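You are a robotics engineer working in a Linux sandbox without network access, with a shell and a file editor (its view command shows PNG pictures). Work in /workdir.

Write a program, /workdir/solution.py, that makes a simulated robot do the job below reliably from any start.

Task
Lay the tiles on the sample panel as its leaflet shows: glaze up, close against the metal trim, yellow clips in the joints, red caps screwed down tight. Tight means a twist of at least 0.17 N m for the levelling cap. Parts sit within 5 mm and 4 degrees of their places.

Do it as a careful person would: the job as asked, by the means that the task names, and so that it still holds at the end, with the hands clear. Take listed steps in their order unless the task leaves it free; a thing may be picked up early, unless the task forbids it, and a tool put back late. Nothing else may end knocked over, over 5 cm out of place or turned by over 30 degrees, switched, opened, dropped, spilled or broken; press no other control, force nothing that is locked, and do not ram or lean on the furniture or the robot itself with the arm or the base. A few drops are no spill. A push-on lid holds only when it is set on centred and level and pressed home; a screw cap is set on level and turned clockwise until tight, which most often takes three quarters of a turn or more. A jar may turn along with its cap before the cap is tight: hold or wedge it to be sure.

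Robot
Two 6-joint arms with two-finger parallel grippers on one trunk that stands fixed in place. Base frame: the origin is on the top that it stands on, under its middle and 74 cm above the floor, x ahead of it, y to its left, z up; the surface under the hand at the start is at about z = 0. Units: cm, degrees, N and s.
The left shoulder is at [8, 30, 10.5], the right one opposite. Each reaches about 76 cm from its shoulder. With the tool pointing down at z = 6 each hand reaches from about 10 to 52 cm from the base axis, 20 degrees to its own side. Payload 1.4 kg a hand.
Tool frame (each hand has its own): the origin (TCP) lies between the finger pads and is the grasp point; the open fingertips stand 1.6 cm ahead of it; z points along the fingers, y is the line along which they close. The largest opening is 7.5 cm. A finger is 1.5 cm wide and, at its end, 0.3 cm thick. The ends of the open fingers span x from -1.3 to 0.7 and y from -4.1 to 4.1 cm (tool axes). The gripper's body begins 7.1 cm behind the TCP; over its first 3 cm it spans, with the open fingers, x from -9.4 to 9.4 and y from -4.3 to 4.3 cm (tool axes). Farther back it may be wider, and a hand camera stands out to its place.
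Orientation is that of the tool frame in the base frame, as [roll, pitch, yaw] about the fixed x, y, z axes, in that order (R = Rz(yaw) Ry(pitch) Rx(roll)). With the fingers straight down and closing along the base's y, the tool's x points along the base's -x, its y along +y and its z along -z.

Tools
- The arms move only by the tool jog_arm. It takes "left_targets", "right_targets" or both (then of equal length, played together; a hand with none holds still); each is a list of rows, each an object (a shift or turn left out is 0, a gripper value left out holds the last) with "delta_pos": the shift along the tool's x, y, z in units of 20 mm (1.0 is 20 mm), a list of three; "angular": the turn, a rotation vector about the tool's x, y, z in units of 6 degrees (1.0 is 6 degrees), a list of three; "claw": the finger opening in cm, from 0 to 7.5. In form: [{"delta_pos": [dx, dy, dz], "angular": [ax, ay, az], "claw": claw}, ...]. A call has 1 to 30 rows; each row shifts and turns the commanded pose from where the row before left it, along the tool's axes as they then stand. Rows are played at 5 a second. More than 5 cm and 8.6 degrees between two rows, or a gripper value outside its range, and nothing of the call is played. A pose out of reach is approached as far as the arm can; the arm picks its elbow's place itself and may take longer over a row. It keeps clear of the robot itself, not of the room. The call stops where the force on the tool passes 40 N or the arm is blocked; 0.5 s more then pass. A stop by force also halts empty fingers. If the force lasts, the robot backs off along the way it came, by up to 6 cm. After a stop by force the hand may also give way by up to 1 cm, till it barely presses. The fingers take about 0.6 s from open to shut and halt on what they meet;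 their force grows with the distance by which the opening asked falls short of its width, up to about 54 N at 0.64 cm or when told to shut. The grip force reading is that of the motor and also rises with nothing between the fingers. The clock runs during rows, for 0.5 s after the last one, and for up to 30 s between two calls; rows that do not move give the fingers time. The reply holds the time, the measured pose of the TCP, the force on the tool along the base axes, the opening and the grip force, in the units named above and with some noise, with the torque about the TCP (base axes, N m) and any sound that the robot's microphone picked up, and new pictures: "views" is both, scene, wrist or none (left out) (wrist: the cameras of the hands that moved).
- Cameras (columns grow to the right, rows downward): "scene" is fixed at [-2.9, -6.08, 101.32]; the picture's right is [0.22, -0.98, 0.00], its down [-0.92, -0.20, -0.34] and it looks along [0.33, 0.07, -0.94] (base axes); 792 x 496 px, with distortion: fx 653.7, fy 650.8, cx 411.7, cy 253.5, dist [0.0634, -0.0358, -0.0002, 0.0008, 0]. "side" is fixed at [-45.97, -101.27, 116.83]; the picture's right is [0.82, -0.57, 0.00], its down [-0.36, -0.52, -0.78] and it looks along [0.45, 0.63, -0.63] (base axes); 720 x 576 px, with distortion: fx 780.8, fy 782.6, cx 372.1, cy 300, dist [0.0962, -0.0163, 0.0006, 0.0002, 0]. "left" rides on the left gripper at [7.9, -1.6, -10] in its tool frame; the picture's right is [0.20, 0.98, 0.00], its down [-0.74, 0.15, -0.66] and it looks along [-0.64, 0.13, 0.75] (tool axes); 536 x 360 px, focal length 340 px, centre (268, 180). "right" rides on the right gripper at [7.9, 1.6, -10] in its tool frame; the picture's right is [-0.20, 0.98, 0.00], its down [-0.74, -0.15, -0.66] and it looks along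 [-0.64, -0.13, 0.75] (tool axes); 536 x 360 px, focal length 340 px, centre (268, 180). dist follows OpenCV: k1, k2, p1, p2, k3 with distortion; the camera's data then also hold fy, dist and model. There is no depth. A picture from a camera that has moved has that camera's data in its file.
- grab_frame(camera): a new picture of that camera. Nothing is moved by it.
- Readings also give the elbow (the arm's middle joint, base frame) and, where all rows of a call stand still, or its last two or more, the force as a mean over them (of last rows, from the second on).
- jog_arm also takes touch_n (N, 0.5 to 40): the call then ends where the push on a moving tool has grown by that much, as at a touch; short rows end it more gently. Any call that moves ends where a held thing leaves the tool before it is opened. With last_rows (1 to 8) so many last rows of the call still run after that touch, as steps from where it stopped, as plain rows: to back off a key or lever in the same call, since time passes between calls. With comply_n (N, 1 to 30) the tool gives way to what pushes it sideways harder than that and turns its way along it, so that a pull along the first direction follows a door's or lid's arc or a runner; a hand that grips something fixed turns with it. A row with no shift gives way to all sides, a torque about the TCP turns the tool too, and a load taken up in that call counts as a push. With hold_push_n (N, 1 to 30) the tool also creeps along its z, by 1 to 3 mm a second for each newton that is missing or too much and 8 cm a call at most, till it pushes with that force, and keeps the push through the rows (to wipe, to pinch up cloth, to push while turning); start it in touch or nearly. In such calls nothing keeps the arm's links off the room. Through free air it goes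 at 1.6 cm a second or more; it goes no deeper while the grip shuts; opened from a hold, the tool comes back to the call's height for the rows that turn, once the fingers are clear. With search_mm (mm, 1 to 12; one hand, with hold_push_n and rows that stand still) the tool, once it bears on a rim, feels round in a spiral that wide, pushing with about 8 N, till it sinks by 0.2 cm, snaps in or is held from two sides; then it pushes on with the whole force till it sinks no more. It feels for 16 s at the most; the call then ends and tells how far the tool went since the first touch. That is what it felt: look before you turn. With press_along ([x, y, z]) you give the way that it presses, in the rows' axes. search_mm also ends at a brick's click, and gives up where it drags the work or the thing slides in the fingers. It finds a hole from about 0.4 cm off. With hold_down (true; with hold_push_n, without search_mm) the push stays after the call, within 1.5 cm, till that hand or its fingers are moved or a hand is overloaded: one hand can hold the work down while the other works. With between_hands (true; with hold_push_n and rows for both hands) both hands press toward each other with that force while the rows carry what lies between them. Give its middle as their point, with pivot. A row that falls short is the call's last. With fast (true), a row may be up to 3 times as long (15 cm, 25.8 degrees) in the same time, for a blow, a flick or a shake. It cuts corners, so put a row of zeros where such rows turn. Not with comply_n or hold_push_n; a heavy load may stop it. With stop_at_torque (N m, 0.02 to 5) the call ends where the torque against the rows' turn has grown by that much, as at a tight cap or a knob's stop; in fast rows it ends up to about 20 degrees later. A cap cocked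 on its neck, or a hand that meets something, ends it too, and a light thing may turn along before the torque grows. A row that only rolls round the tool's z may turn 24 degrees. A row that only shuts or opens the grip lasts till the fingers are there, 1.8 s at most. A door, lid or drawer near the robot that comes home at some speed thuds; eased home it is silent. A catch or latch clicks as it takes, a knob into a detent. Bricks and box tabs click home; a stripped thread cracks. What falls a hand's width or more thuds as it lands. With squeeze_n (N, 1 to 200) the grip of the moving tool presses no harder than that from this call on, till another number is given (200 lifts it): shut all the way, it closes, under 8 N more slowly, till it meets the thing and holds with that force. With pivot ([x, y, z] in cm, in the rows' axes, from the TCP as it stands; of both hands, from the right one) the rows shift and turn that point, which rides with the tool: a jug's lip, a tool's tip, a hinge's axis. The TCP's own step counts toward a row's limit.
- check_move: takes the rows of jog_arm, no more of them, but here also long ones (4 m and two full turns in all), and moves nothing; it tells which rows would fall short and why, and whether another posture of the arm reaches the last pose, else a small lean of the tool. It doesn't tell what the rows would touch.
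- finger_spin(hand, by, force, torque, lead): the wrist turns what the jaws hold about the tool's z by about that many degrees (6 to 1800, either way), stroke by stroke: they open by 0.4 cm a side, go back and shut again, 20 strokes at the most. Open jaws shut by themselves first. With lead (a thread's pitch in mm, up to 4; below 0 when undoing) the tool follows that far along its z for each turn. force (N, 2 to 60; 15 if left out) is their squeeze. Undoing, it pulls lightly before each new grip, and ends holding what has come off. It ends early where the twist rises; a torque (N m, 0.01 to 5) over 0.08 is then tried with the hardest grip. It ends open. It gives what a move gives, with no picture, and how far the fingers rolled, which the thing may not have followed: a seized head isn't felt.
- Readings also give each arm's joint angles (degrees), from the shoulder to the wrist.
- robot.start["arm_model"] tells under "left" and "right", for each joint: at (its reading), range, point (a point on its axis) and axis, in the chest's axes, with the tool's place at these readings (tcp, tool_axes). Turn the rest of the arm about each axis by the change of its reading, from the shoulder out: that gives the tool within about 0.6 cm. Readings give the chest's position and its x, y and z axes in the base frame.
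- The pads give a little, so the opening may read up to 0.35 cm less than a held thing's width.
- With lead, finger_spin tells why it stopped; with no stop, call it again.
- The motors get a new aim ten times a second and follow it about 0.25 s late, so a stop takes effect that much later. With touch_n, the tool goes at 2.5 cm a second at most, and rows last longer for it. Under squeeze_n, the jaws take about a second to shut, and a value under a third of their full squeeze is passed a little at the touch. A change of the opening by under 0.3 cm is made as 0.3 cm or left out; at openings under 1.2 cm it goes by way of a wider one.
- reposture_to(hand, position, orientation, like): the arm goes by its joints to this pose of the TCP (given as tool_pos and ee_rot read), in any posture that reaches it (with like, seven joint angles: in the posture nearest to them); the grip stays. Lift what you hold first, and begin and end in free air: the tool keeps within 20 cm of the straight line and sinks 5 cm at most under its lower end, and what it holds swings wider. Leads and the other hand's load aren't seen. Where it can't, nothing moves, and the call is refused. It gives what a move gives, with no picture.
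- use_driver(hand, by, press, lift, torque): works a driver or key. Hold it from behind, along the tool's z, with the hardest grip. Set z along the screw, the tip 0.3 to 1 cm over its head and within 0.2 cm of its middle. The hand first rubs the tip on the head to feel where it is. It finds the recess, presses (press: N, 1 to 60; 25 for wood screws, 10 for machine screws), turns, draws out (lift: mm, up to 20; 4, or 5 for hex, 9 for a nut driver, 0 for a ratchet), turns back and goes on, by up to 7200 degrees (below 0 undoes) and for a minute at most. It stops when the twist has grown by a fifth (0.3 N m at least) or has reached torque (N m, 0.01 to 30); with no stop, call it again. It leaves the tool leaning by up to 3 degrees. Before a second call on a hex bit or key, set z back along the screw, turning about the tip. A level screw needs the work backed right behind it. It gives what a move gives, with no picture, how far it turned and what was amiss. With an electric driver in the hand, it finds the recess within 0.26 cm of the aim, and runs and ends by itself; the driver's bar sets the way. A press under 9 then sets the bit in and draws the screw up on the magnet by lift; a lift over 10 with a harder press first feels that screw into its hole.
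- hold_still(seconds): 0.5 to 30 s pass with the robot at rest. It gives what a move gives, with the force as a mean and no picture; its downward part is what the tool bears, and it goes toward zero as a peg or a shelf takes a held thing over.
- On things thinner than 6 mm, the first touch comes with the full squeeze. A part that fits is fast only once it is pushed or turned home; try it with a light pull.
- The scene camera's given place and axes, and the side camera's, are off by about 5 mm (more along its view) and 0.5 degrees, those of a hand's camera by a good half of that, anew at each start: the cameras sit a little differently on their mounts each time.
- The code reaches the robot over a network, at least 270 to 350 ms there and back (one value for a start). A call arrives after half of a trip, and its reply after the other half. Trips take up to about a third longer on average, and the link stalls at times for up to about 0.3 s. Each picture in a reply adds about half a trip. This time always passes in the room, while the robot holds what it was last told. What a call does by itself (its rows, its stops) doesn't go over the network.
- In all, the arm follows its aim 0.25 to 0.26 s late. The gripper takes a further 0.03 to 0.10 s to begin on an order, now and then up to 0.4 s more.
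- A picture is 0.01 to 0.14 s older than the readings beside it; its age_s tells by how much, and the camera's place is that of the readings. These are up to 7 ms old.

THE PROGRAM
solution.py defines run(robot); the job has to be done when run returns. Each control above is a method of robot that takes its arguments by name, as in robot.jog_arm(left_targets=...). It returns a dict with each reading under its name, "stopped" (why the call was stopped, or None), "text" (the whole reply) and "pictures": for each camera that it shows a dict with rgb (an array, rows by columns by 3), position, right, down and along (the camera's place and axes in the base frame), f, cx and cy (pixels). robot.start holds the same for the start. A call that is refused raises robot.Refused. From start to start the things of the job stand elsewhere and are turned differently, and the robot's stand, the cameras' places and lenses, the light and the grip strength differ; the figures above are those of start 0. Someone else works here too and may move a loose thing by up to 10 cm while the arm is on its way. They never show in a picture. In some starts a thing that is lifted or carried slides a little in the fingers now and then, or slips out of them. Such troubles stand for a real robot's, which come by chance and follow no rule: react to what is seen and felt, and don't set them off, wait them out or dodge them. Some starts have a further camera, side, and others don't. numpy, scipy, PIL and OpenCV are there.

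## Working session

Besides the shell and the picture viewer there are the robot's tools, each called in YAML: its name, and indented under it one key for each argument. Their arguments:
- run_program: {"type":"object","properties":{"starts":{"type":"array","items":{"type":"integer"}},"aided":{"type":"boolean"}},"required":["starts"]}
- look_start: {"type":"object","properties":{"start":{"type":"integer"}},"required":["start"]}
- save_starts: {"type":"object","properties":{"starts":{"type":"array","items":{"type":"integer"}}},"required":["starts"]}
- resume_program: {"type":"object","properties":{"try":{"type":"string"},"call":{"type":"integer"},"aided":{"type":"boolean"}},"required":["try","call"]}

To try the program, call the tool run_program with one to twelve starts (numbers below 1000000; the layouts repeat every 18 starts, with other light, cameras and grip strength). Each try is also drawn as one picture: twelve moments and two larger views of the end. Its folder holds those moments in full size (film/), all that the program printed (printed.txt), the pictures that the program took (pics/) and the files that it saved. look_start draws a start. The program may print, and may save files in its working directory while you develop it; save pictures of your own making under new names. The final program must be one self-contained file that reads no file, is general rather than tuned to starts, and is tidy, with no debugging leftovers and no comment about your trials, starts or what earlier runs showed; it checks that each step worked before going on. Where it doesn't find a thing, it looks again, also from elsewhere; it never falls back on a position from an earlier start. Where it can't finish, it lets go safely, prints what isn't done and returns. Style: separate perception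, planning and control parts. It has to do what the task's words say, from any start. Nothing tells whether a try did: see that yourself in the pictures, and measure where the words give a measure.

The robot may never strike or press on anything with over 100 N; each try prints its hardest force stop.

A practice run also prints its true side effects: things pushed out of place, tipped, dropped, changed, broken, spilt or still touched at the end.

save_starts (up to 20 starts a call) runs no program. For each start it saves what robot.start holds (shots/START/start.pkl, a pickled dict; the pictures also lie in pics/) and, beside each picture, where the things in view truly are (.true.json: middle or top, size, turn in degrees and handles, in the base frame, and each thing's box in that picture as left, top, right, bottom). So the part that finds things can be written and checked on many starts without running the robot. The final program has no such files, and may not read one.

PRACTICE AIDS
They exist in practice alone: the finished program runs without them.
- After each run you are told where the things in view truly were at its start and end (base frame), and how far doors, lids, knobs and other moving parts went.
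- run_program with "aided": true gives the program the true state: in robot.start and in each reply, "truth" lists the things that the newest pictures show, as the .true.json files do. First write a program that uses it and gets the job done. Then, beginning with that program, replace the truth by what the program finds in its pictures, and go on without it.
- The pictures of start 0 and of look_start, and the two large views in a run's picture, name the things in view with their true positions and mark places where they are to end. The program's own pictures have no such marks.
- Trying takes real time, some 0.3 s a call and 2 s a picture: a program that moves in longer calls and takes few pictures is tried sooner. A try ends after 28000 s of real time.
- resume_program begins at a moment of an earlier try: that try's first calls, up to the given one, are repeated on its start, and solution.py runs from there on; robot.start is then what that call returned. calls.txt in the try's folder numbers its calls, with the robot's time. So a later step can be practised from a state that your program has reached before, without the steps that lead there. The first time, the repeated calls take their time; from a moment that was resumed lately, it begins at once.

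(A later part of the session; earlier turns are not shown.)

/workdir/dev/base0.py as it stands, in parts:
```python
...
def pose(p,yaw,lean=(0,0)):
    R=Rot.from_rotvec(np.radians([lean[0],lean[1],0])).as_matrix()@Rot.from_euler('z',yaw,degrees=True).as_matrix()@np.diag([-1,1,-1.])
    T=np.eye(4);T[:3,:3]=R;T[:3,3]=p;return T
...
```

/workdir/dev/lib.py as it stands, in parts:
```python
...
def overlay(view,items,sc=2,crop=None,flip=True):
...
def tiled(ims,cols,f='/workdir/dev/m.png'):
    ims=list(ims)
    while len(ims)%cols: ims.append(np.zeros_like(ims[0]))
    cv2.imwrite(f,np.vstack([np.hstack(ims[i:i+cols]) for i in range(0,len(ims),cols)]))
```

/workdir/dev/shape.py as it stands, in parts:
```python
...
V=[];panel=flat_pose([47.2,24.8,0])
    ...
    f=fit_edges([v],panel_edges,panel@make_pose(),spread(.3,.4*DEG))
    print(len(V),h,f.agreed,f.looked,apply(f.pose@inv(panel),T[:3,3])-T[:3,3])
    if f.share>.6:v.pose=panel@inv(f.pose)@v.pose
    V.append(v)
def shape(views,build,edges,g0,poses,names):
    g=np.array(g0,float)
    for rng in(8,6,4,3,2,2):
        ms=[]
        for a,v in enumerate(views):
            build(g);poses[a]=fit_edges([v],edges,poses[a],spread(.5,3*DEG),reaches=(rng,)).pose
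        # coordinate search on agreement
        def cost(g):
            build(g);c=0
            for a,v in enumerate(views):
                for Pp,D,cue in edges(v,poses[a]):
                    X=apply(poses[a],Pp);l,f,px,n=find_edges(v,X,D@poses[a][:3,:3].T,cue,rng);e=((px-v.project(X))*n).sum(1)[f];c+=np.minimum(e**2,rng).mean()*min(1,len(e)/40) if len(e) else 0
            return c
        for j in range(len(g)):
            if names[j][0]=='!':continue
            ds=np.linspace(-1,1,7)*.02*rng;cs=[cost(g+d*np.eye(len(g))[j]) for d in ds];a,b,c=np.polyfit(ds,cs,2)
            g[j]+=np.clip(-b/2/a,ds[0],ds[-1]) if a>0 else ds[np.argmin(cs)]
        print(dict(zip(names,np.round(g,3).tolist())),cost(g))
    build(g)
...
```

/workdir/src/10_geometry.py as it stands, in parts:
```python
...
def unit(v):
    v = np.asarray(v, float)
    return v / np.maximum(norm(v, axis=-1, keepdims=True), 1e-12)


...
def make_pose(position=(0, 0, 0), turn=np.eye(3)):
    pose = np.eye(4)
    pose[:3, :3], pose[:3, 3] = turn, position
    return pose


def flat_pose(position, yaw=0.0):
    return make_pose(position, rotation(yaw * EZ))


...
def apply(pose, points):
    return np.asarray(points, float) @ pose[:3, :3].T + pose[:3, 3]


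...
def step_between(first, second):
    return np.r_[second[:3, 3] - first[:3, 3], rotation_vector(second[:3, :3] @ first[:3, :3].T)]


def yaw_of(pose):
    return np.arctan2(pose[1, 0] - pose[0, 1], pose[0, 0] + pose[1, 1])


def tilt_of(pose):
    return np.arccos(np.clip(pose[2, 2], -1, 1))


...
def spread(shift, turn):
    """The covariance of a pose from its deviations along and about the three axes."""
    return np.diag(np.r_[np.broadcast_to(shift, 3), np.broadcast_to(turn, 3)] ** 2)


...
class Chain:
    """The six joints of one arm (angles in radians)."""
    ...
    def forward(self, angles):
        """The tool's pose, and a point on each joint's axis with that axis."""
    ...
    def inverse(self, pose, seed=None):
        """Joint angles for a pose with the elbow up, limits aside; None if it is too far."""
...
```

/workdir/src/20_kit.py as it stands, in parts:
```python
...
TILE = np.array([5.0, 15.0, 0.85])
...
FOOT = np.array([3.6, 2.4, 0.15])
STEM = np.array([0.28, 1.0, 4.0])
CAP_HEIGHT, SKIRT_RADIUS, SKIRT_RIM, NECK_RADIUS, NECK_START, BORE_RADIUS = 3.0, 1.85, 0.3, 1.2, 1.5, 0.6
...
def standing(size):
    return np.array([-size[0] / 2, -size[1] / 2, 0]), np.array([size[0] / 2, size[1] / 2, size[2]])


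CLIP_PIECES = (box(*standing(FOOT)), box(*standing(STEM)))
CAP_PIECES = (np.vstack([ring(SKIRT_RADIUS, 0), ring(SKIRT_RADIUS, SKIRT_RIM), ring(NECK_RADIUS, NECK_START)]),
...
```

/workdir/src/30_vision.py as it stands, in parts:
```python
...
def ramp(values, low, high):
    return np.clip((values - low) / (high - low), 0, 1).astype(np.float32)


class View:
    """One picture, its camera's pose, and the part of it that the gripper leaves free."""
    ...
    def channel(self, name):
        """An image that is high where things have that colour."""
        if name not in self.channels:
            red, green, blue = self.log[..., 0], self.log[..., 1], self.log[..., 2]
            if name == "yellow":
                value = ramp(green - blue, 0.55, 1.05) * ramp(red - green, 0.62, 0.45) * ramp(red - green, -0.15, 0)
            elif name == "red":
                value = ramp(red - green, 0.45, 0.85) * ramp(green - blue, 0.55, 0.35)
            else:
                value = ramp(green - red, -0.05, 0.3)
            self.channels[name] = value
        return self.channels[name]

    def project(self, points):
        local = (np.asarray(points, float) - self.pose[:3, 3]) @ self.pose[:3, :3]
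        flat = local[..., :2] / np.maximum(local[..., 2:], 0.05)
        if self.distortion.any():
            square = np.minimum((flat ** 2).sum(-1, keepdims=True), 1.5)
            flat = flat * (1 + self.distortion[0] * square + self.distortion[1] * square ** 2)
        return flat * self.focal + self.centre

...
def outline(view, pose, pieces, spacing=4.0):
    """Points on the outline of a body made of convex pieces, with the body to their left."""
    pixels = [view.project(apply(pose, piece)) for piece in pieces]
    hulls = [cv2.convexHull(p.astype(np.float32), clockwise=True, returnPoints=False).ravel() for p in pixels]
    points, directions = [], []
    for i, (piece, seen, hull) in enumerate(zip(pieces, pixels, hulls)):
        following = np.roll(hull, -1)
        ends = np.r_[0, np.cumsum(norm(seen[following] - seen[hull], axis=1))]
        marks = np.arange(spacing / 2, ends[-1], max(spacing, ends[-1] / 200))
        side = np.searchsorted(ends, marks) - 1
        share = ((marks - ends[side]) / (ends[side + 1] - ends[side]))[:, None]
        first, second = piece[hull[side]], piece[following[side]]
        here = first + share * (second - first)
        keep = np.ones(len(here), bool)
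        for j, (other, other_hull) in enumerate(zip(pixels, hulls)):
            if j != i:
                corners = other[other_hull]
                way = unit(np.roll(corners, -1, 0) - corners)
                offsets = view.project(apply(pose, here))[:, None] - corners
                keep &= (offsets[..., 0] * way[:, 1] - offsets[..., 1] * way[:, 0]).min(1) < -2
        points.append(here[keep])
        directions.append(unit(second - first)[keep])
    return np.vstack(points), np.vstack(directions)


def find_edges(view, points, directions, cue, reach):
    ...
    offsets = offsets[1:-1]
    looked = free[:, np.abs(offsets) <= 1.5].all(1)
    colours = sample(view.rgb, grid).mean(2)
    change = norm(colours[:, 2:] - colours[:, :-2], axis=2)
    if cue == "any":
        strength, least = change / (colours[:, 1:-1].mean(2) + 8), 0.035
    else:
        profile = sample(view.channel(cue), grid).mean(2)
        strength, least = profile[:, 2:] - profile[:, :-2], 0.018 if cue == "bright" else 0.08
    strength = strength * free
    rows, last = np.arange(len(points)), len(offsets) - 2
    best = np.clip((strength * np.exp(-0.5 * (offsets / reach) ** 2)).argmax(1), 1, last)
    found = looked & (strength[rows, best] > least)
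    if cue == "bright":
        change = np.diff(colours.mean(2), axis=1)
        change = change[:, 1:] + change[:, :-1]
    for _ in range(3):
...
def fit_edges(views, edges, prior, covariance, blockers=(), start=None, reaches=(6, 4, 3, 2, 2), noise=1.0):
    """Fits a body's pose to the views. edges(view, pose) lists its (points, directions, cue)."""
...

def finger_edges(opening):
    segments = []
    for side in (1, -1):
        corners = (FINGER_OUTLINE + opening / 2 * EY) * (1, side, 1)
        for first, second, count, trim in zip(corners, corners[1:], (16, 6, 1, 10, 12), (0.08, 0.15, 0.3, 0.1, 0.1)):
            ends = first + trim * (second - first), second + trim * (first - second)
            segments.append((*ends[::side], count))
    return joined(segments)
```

View /workdir/dev/m.png

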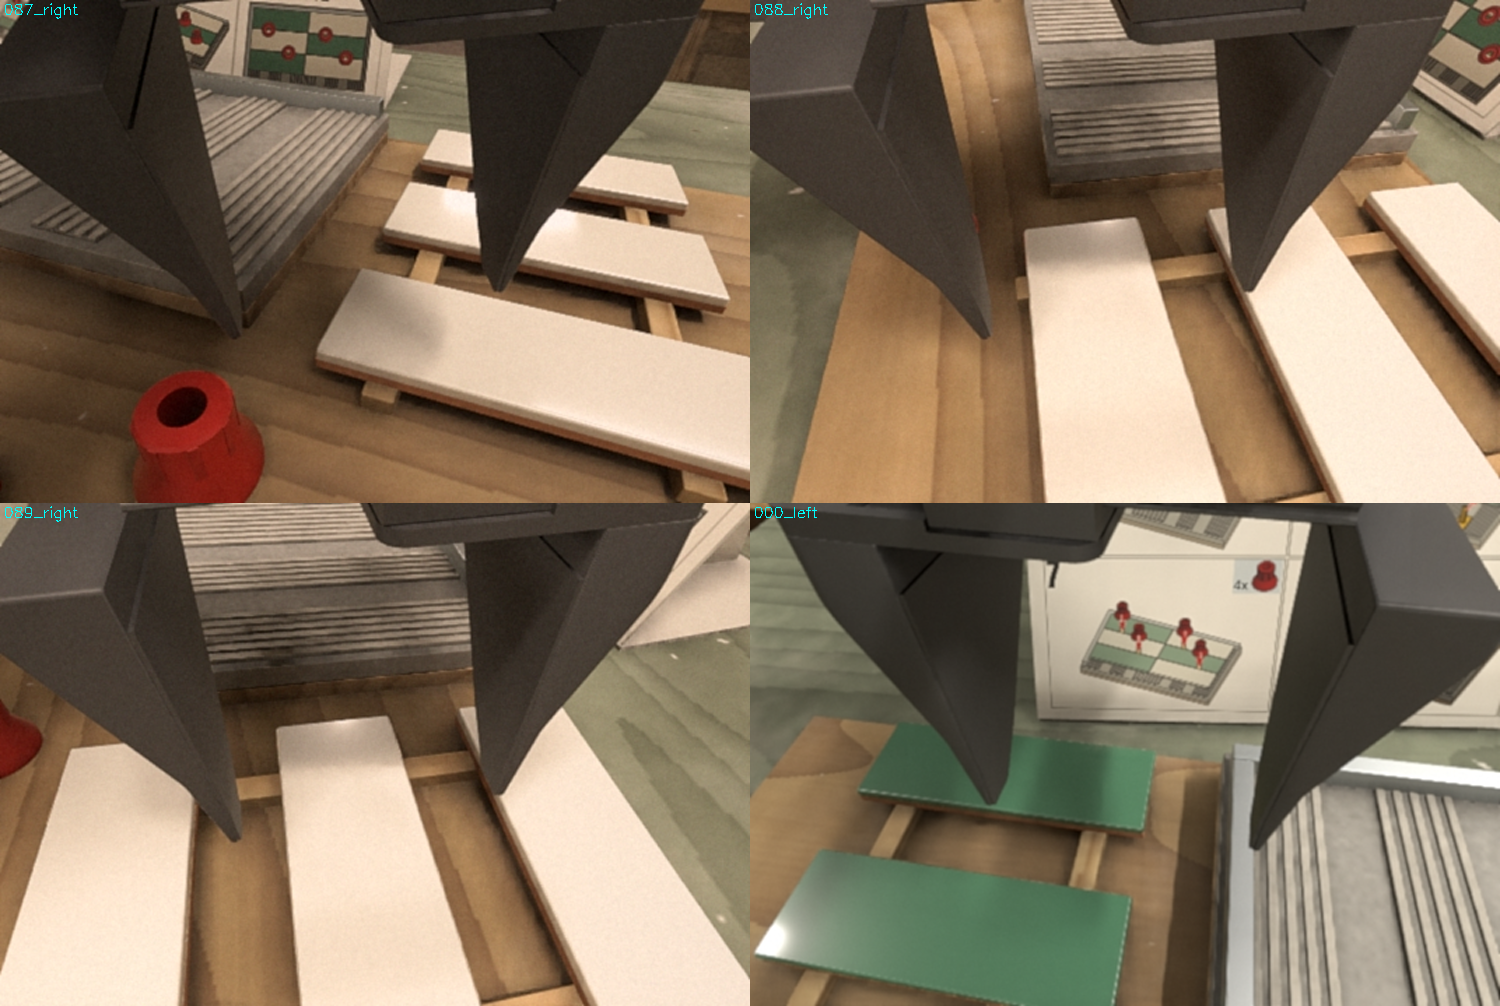

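```bash
cd /workdir && python - <<'E'
import re
s=open('src/30_vision.py').read()
old=s[s.index("        keep = np.ones(len(here), bool)"):s.index("        points.append(here[keep])")]
new='''        way = unit(seen[following[side]] - seen[hull[side]])
        outside = view.project(apply(pose, here)) + 1.5 * way[:, ::-1] * (-1, 1)
        keep = np.ones(len(here), bool)
        for j, (other, other_hull) in enumerate(zip(pixels, hulls)):
            if j != i:
                corners = other[other_hull]
                way, offsets = np.roll(corners, -1, 0) - corners, outside[:, None] - corners
                keep &= (offsets[..., 0] * way[:, 1] - offsets[..., 1] * way[:, 0]).min(1) < 0
'''
s=s.replace(old,new)
s=s.replace('''            else:
                value = ramp(green - red, -0.05, 0.3)
''','''            elif name == "green":
                value = green - red
            else:
                value = blue
''')
s=s.replace('''def finger_edges(''','''def tile_edges(colour):
    return lambda view, pose: [(*outline(view, pose, (GLAZE,), 5.0), colour)]


def finger_edges(''')
s=s.replace('0.018 if cue == "bright" else 0.08','0.08 if cue in ("yellow", "red") else 0.018')
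open('src/30_vision.py','w').write(s)
s=open('src/20_kit.py').read()
s=s.replace("STEM = np.array([0.28, 1.0, 4.0])","STEM = np.array([0.2, 1.0, 4.0])")
s=s.replace("CLIP_PIECES =","GLAZE = box((-TILE[0] / 2, -TILE[1] / 2, 0.5), standing(TILE)[1])\nCLIP_PIECES =")
open('src/20_kit.py','w').write(s)
E
cd dev && cat > shape2.py <<'E'
exec(open('shape.py').read().split("def shape(")[0].replace("    print(len(V)","    0 and print(len(V)"))
pickle.dump(V,open('V5.pkl','wb')) if 0 else None
ims=[]
for i in range(21,27):
    v=V[i];f=fit_edges([v],cap_edges,flat_pose([23,-8.5,.9]),spread((.5,.5,.1),1*DEG),reaches=(10,6,4,3,2,2))
    print(i,f.pose[:3,3],tilt_of(f.pose)/DEG,f.agreed,f.looked,v.pose[:3,3])
    ims.append(overlay(v,[(cap_edges,f.pose)],3.5,(apply(f.pose,1.5*EZ),130)))
for i in range(27,31):
  for x in (29.6,37.8,46):
    v=V[i];f=fit_edges([v],tile_edges('white'),flat_pose([x,-18,1.75]),spread(.5,2*DEG),reaches=(10,6,4,3,2,2))
    print(i,f.pose[:3,3],yaw_of(f.pose)/DEG,tilt_of(f.pose)/DEG,f.agreed,f.looked)
    if i==28 and x<40:
        ims.append(overlay(v,[(tile_edges('white'),f.pose)],7,(apply(f.pose,(-2.5,7,.5)),65)))
    if i==28 and x<30:
        ims.append(overlay(v,[(tile_edges('white'),f.pose)],7,(apply(f.pose,(2.5,-7,.5)),65)))
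tiled(ims,3)
E
python shape2.py
```

```text
21 [23.23 -8.41  1.01] 0.5855253908485203 43 73 [17.93 -8.17 18.64]
22 [23.04 -8.49  1.21] 0.13473261394827063 93 110 [ 14.96 -10.78  16.81]
23 [22.97 -8.44  1.15] 0.3663429940934193 88 112 [ 8.31 -6.22 11.51]
24 [23.   -8.44  1.24] 0.245792100349423 82 107 [14.21 -6.5  17.  ]
25 [23.11 -8.52  1.19] 0.23388648680527782 98 111 [ 21.19 -15.96  16.62]
26 [23.08 -8.5   1.17] 1.3142735278662565 77 106 [ 20.84 -11.33  18.54]
27 [ 28.39 -18.     2.13] -0.009534279506711752 3.0036361998152477 83 112
27 [ 37.76 -18.58   1.63] -0.2935637036658819 1.1830217499631475 65 67
27 [ 46.47 -18.56   1.63] -0.27957075048025204 2.763910912392813 62 63
28 [ 29.29 -18.15   2.2 ] 0.16244478373098806 1.0908548691967663 124 137
28 [ 37.82 -17.94   1.72] 0.20852595680116653 4.670619099133466 68 92
28 [ 46.44 -17.9    1.6 ] 0.701679151435129 0.5586539925404851 43 44
29 [ 29.77 -17.66   1.5 ] 0.08095427456657203 0.2224297458608043 115 115
29 [ 37.93 -17.87   1.66] 0.1223800056484661 0.8852968891616575 89 91
29 [ 45.95 -17.88   1.5 ] -1.0701646236836162 1.8983681732707374 42 65
30 [ 29.73 -17.75   1.64] 0.046461608774297176 0.4094672620999551 78 78
30 [ 37.95 -17.69   1.52] 0.10530000386235956 0.21965727118658882 115 115
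30 [ 46.12 -17.88   1.66] 0.11868688867855312 0.8255400631825591 85 87
```

View /workdir/dev/m.png

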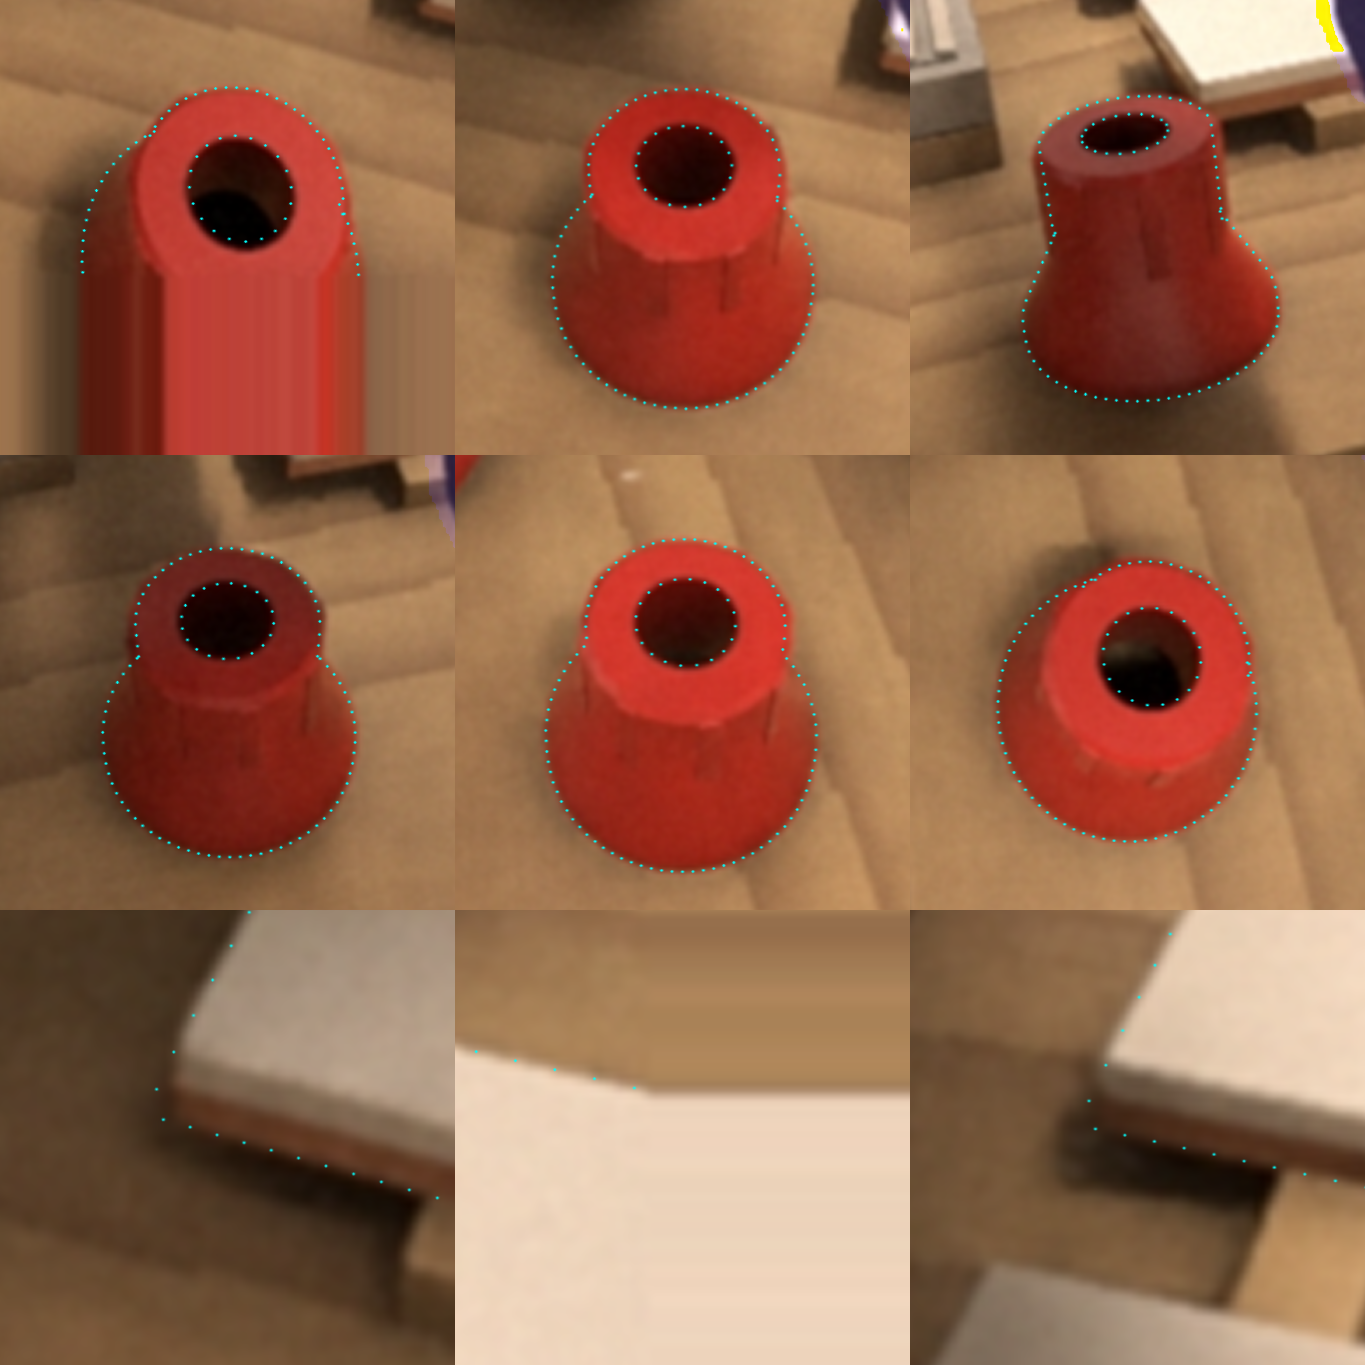

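```bash
cd /workdir/dev && cat > g.py <<'E'
from lib import *
from scipy.spatial.transform import Rotation as Rot
def rp(r,h):return make_pose(r[h+'_tool_pos'],Rot.from_euler('xyz',r[h+'_ee_rot'],degrees=True).as_matrix())
ims=[]
for s,cam,h in((0,'side','right'),(0,'scene','right'),(3,'side','right'),(4,'side','left'),(13,'scene','left'),(8,'side','right'),(13,'side','left'),(8,'scene','right'),(15,'side','right'),(6,'side','right'),(10,'side','right')):
    d=pickle.load(open(f'../shots/{s}/start.pkl','rb'))
    if cam not in d['pictures']:continue
    v=View(d['pictures'][cam]);T=rp(d,h);sc=3
    im=cv2.resize((255*(np.asarray(d['pictures'][cam]['rgb'])[...,::-1]/255.)**.6).astype(np.uint8),None,fx=sc,fy=sc,interpolation=cv2.INTER_CUBIC)
    B=v.project(apply(T,box((-9.4,-4.3,-7.1),(9.4,4.3,-7.1))))*sc
    for a,b in((0,2),(2,6),(6,4),(4,0)):cv2.line(im,tuple(B[a].astype(int)),tuple(B[b].astype(int)),(255,255,0),1)
    for p in ((0,3.75,1.5),(0,-3.75,1.5),(7.9,-1.6*SIDE[h],-10)):cv2.circle(im,tuple((v.project(apply(T,p))*sc).astype(int)),3,(0,0,255),-1)
    c=v.project(apply(T,(0,0,-8)))*sc
    ims.append(cv2.getRectSubPix(im,(520,560),(float(c[0]),float(c[1]))))
tiled(ims[:6],3)
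d=pickle.load(open(f'../shots/0/start.pkl','rb'));print(d['arm_model']['left'])
E
python g.py
```

```text
{'at': [0.35, 25.93, 0.0, 74.52, 80.75, 89.87, 0.42], 'range': [[-148.0, 173.0], [-88.0, 118.0], [0.0, 0.0], [2.0, 175.0], [-88.0, 88.0], [2.0, 178.0], [-118.0, 118.0]], 'point': [[6.0, 30.0, -4.09], [8.0, 29.99, 0.0], [8.0, 29.99, 0.0], [19.54, 29.91, 23.75], [44.72, 29.76, 25.2], [48.52, 29.74, 17.72], [44.49, 29.76, 14.28]], 'axis': [[0.0, 0.0, -1.0], [0.0061, 1.0, 0.0], [0.0, 0.0, 0.0], [0.0061, 1.0, 0.0], [0.0061, 1.0, 0.0], [0.9998, -0.0061, -0.021], [0.021, 0.0021, 0.9998]], 'slides': [False, False, False, False, False, False, False], 'tcp': [39.82, 29.72, 1.27], 'tool_axes': [[-0.9998, -0.0012, 0.021], [-0.0013, 1.0, -0.0021], [-0.021, -0.0021, -0.9998]]}
```

View /workdir/dev/m.png

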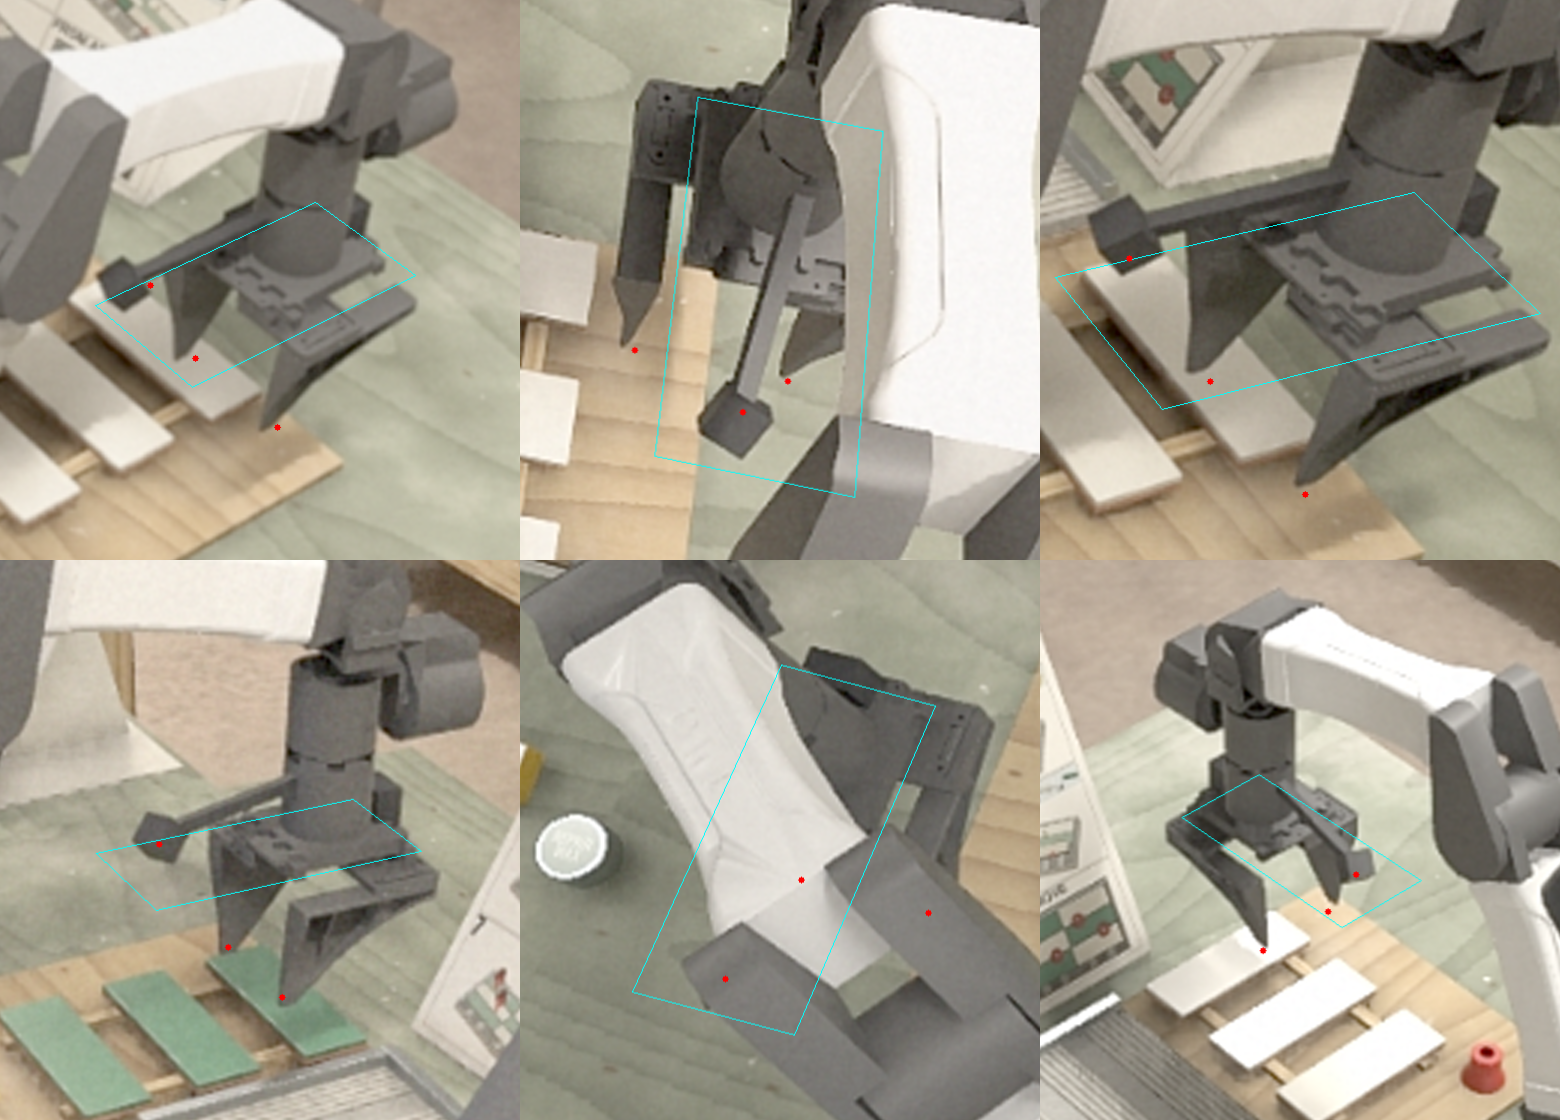

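```bash
cd /workdir/dev && cat > h.py <<'E'
from lib import *
from scipy.spatial.transform import Rotation as Rot
def rp(r,h):return make_pose(r[h+'_tool_pos'],Rot.from_euler('xyz',r[h+'_ee_rot'],degrees=True).as_matrix())
L=pickle.load(open('../runs/005_start0/log.pkl','rb'));st=L[0][2];ch={h:Chain(st,h) for h in HANDS};pq=None
for i,(h,c,r) in enumerate(L[1:]):
    q=np.array(r[h+'_joint angles'])[ch[h].used]*DEG;W=rp(r,h);qr=ch[h].inverse(W,q);qc=ch[h].inverse(c,q)
    if pq is not None and (6<i<62): print(i,h[0],'dcmd',c[:3,3]-pc[:3,3],'err',W[:3,3]-c[:3,3],'dq',np.round((qc-pq)/DEG,1),'e',(qr-qc)/DEG)
    pq=qc;pc=c
print(np.abs(step_between(ch[h].forward(q)[0],W)))
print(r['text'])
E
python h.py
```

```text
7 l dcmd [ 12. -13.   0.] err [-0.11  0.14  0.12] dq [  5.6  16.9 -24.  -17.8  -1.    5.8] e [-0.07 -0.39  0.35  0.11 -0.05 -0.09]
8 l dcmd [ 5. -2. -2.] err [-0.19 -0.08  0.22] dq [ -0.4  11.3 -14.   -1.4   2.5  -1. ] e [ 0.13 -0.83  1.1  -0.57 -0.12  0.23]
9 l dcmd [-11.  13.   2.] err [-0.09 -0.35 -0.11] dq [ -4.8 -22.1  28.4  14.1   3.3  -4.7] e [ 0.41  0.24 -0.09 -0.14 -0.21  0.11]
10 l dcmd [-12.  12.  -1.] err [ 0.12 -0.07 -0.02] dq [-12.6 -26.5  36.7  -1.5  -4.9 -12.2] e [ 0.28  0.01 -0.04 -0.27  0.41  0.48]
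11 l dcmd [-4.  0. -1.] err [ 0.01 -0.03  0.05] dq [ 2.8 -7.9  9.9 -1.9  0.   2.8] e [ 0.26  0.02 -0.15  0.14  0.32  0.36]
12 l dcmd [-1.5  0.  -0.5] err [ 0.01 -0.07 -0.01] dq [ 11.1 -26.2  18.7 -14.3  12.4   8.6] e [-0.05  0.09 -0.02 -0.1  -0.28 -0.15]
13 l dcmd [1.5 1.  0. ] err [-0.11 -0.03 -0.07] dq [ -8.2  26.2 -17.5  13.2 -12.4 -33.8] e [ 0.27 -0.28  0.39 -0.23  0.19  0.47]
14 l dcmd [0. 0. 0.] err [ 0.08 -0.15  0.04] dq [ 10.8  -7.    5.7   1.3  -0.  -61.2] e [ 0.19 -0.08 -0.07 -0.3  -0.02  0.39]
15 l dcmd [0. 1. 0.] err [-0.08 -0.01  0.  ] dq [-24.   -7.1   4.3  -1.5 -24.6 -13. ] e [ 0.43 -0.13  0.03  0.07  0.41  0.22]
16 l dcmd [0. 0. 0.] err [-0.05 -0.08 -0.06] dq [ 9.4 13.4 -9.3  0.3 24.6 78.5] e [ 0.18 -0.02  0.15 -0.13 -0.2  -0.32]
17 l dcmd [ 0. -1.  0.] err [ 0.08 -0.12  0.06] dq [-9.9 -7.   5.6  1.4 -0.  72.1] e [ 0.19  0.11 -0.2  -0.06 -0.16 -0.11]
18 l dcmd [0.  1.  0.5] err [-0.05  0.04 -0.11] dq [  2.6   5.   -5.1   0.1   0.  -39.4] e [-0.2   0.06  0.24 -0.13 -0.1   0.1 ]
19 l dcmd [10. -4.  1.] err [ 0.07 -0.05 -0.06] dq [  9.5  24.6 -28.3   3.7  -0.  -40.5] e [ 0.07 -0.1   0.21 -0.44  0.15  0.37]
20 l dcmd [ 4.  0. -1.] err [ 0.   -0.04  0.04] dq [  3.2   2.5  -1.   -1.5   0.  -56.8] e [ 0.02  0.15 -0.29  0.23 -0.04  0.32]
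21 l dcmd [0.1 0.  0. ] err [-0.08 -0.04  0.01] dq [-0.1  0.2 -0.3  0.1 -0.  -0.1] e [ 0.09 -0.03  0.01  0.1  -0.04  0.19]
22 l dcmd [0.1 0.  0. ] err [-0.11  0.07 -0.01] dq [-0.1  0.2 -0.3  0.1  0.  -0.1] e [-0.07 -0.15  0.22  0.02 -0.04  0.23]
23 l dcmd [0.1 0.  0. ] err [-0.09  0.    0.02] dq [-0.1  0.2 -0.3  0.1 -0.  -0.1] e [ 0.01 -0.19  0.2  -0.04 -0.09  0.21]
24 l dcmd [0.1 0.  0. ] err [-0.04 -0.07  0.03] dq [-0.1  0.2 -0.3  0.1 -0.  -0.1] e [ 0.1  -0.12  0.07 -0.09 -0.05  0.3 ]
25 l dcmd [0.1 0.  0. ] err [-0.11 -0.05 -0.02] dq [-0.1  0.2 -0.3  0.1  0.  -0.1] e [ 0.11 -0.26  0.38 -0.25 -0.05  0.31]
26 l dcmd [-0.1  0.   0. ] err [-0.03 -0.07  0.  ] dq [ 0.1 -0.2  0.3 -0.1 -0.   0.1] e [ 0.09 -0.09  0.1  -0.14 -0.05  0.29]
27 l dcmd [-0.1  0.   0. ] err [ 0.06 -0.12  0.01] dq [ 0.1 -0.2  0.3 -0.1 -0.   0.1] e [ 0.11  0.12 -0.19 -0.05 -0.05  0.21]
28 l dcmd [-0.1  0.   0. ] err [ 0.06 -0.12 -0.09] dq [ 0.1 -0.2  0.3 -0.1  0.   0.1] e [ 0.13  0.27 -0.15 -0.12 -0.    0.23]
29 l dcmd [-0.1  0.   0. ] err [ 0.13 -0.09 -0.09] dq [ 0.1 -0.2  0.3 -0.1  0.   0.1] e [ 0.02  0.47 -0.42  0.04 -0.04  0.12]
30 l dcmd [-0.1  0.   0. ] err [ 0.09 -0.03 -0.11] dq [ 0.1 -0.2  0.3 -0.1 -0.   0.1] e [-0.04  0.54 -0.46  0.22 -0.03  0.06]
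31 l dcmd [0.  0.1 0. ] err [ 0.09 -0.05 -0.14] dq [-0.1 -0.1  0.1 -0.   0.  -0.1] e [-0.01  0.57 -0.42  0.16 -0.03  0.09]
32 l dcmd [0.  0.1 0. ] err [ 0.07 -0.1  -0.19] dq [-0.1 -0.1  0.1 -0.   0.  -0.1] e [ 0.06  0.68 -0.45  0.17 -0.07  0.16]
33 l dcmd [0.  0.1 0. ] err [ 0.02 -0.11 -0.19] dq [-0.1 -0.1  0.1 -0.  -0.  -0.1] e [ 0.11  0.59 -0.32  0.14 -0.07  0.21]
34 l dcmd [0.  0.1 0. ] err [ 0.01 -0.22 -0.19] dq [-0.1 -0.1  0.1 -0.   0.  -0.1] e [ 0.28  0.66 -0.43  0.17 -0.07  0.38]
35 l dcmd [0.  0.1 0. ] err [-0.08 -0.12 -0.16] dq [-0.2 -0.1  0.1 -0.  -0.  -0.2] e [ 0.21  0.3  -0.01  0.03 -0.03  0.31]
36 l dcmd [ 0.  -0.1  0. ] err [-0.1  -0.18 -0.21] dq [ 0.2  0.1 -0.1  0.  -0.   0.2] e [ 0.32  0.32  0.08 -0.08 -0.03  0.32]
37 l dcmd [ 0.  -0.1  0. ] err [-0.11 -0.01 -0.19] dq [ 0.1  0.1 -0.1  0.  -0.   0.1] e [ 0.05  0.24  0.14  0.03 -0.07  0.15]
38 l dcmd [ 0.  -0.1  0. ] err [-0.08 -0.03 -0.14] dq [ 0.1  0.1 -0.1  0.  -0.   0.1] e [ 0.08  0.2   0.07  0.04 -0.03  0.08]
39 l dcmd [ 0.  -0.1  0. ] err [-0.03  0.02 -0.09] dq [ 0.1  0.1 -0.1  0.  -0.   0.1] e [-0.01  0.16  0.02  0.05  0.01 -0.01]
40 l dcmd [ 0.  -0.1  0. ] err [-0.05  0.08 -0.08] dq [ 0.1  0.1 -0.1  0.   0.   0.1] e [-0.12  0.02  0.16  0.01 -0.08 -0.12]
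41 l dcmd [0.  0.  0.1] err [-0.05  0.08 -0.18] dq [ 0.  -0.  -0.2  0.2 -0.   0. ] e [-0.12  0.06  0.34 -0.21 -0.08 -0.12]
42 l dcmd [0.  0.  0.1] err [-0.02  0.06 -0.13] dq [-0.  -0.  -0.2  0.2  0.  -0. ] e [-0.1   0.03  0.26 -0.2  -0.04 -0.1 ]
43 l dcmd [0.  0.  0.1] err [ 0.03 -0.01 -0.08] dq [ 0.  -0.  -0.2  0.2  0.   0. ] e [-0.01  0.09  0.06 -0.15 -0.   -0.01]
44 l dcmd [0.  0.  0.1] err [ 0.   -0.06 -0.17] dq [ 0.  -0.  -0.2  0.2  0.   0. ] e [ 0.05  0.07  0.29 -0.39 -0.09  0.05]
45 l dcmd [0.  0.  0.1] err [-0.02 -0.06 -0.18] dq [ 0.  -0.  -0.2  0.2  0.   0. ] e [ 0.08  0.15  0.21 -0.27 -0.04  0.08]
46 l dcmd [ 0.   0.  -0.1] err [ 0.02 -0.02 -0.09] dq [-0.   0.   0.2 -0.2 -0.  -0. ] e [-0.    0.17 -0.02 -0.06 -0.04 -0.  ]
47 l dcmd [ 0.   0.  -0.1] err [ 0.03 -0.04  0.  ] dq [ 0.   0.   0.2 -0.2 -0.   0. ] e [ 0.04  0.1  -0.13  0.03 -0.    0.04]
48 l dcmd [ 0.   0.  -0.1] err [ 0.05 -0.03  0.11] dq [-0.   0.   0.2 -0.2 -0.  -0. ] e [ 0.01  0.11 -0.4   0.29  0.    0.11]
49 l dcmd [ 0.   0.  -0.1] err [ 0.04 -0.07  0.11] dq [ 0.   0.   0.2 -0.2 -0.   0. ] e [ 0.05 -0.01 -0.25  0.13 -0.05  0.05]
50 l dcmd [ 0.   0.  -0.1] err [ 0.04 -0.12  0.12] dq [ 0.   0.   0.2 -0.2 -0.   0. ] e [ 0.13  0.03 -0.33  0.17 -0.05  0.13]
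51 l dcmd [-6. 15.  4.] err [ 0.02 -0.12 -0.26] dq [-33.6 -10.1   3.4   6.8   0.   56.4] e [ 0.35  0.46  0.16 -0.13  0.18  0.15]
52 r dcmd [  0. -38.  -2.] err [ 0.1  -0.02  0.15] dq [ 51.8  24.  -27.9   3.9  -0.   41.8] e [-0.06 -0.25 -0.02 -0.12  0.13 -0.06]
53 r dcmd [0. 0. 0.] err [0.08 0.04 0.15] dq [-0.  0. -0.  0. -0. -0.] e [-0.02 -0.24 -0.03 -0.17  0.05 -0.02]
54 r dcmd [0. 0. 0.] err [0.1  0.03 0.15] dq [ 0.  0. -0.  0.  0. -0.] e [-0.09 -0.04 -0.32  0.08 -0.06 -0.09]
55 r dcmd [0. 0. 0.] err [0.13 0.05 0.13] dq [ 0. -0. -0.  0.  0. -0.] e [-0.11 -0.1  -0.2  -0.12 -0.09 -0.11]
56 r dcmd [0. 0. 0.] err [0.16 0.06 0.13] dq [-0.  0. -0. -0. -0.  0.] e [-0.1  -0.11 -0.19 -0.2  -0.04 -0.1 ]
57 r dcmd [0. 0. 0.] err [0.07 0.   0.12] dq [-0.  0. -0.  0. -0.  0.] e [-0.1   0.09 -0.41  0.27 -0.08 -0.1 ]
58 r dcmd [0. 0. 0.] err [ 0.09 -0.01  0.12] dq [-0. -0.  0. -0.  0. -0.] e [-0.14  0.1  -0.43  0.27 -0.08 -0.04]
59 r dcmd [-6. -3. -1.] err [ 0.17  0.02 -0.14] dq [  5.3 -13.5  21.7  -8.3   0.  -14.7] e [-0.16  0.63 -0.48  0.19  0.1   0.04]
60 r dcmd [-3.  -2.5 -2. ] err [0.14 0.02 0.02] dq [ 1.  -7.6 14.3 -6.6 -0.   1. ] e [-0.15  0.42 -0.52  0.32  0.03 -0.15]
61 r dcmd [-2.   0.  -0.5] err [0.15 0.04 0.01] dq [ 15.3 -20.1  22.2 -16.2  26.7  41.9] e [-0.41  0.02 -0.03 -0.33 -0.29 -0.34]
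[0.03 0.05 0.01 0.   0.   0.  ]
time: 121.9
left_tool_pos: [32.02, 34.87, 11.87]
left_ee_rot: [179.9, -0.3, 179.8]
left_ft_force: [-0.5, 0.0, -0.4]
left_torque: [-0.03, -0.01, -0.05]
left_grip_width: 7.5
left_grasp_force: 0.1
left_joint angles: [-9.0, 8.1, 0.0, 97.4, 74.8, 90.2, -9.2]
left_elbow: [11.6, 30.89, 36.6]
right_tool_pos: [38.05, -18.07, 7.06]
right_ee_rot: [-179.6, -0.2, -90.0]
right_ft_force: [-1.1, 0.1, -0.3]
right_torque: [-0.02, -0.01, 0.01]
right_grip_width: 7.47
right_grasp_force: 0.0
right_joint angles: [27.1, 19.9, 0.0, 93.6, 66.3, 90.3, -62.9]
right_elbow: [15.82, -25.02, 35.3]
right joints allow a turn about the tool's z of: [190.0, -50.0]
chest position: [-0.01, -0.01, 10.51]
chest axes: [[1.0, 0.0, 0.0], [0.0, 1.0, 0.0], [0.0, 0.0, 1.0]]
```

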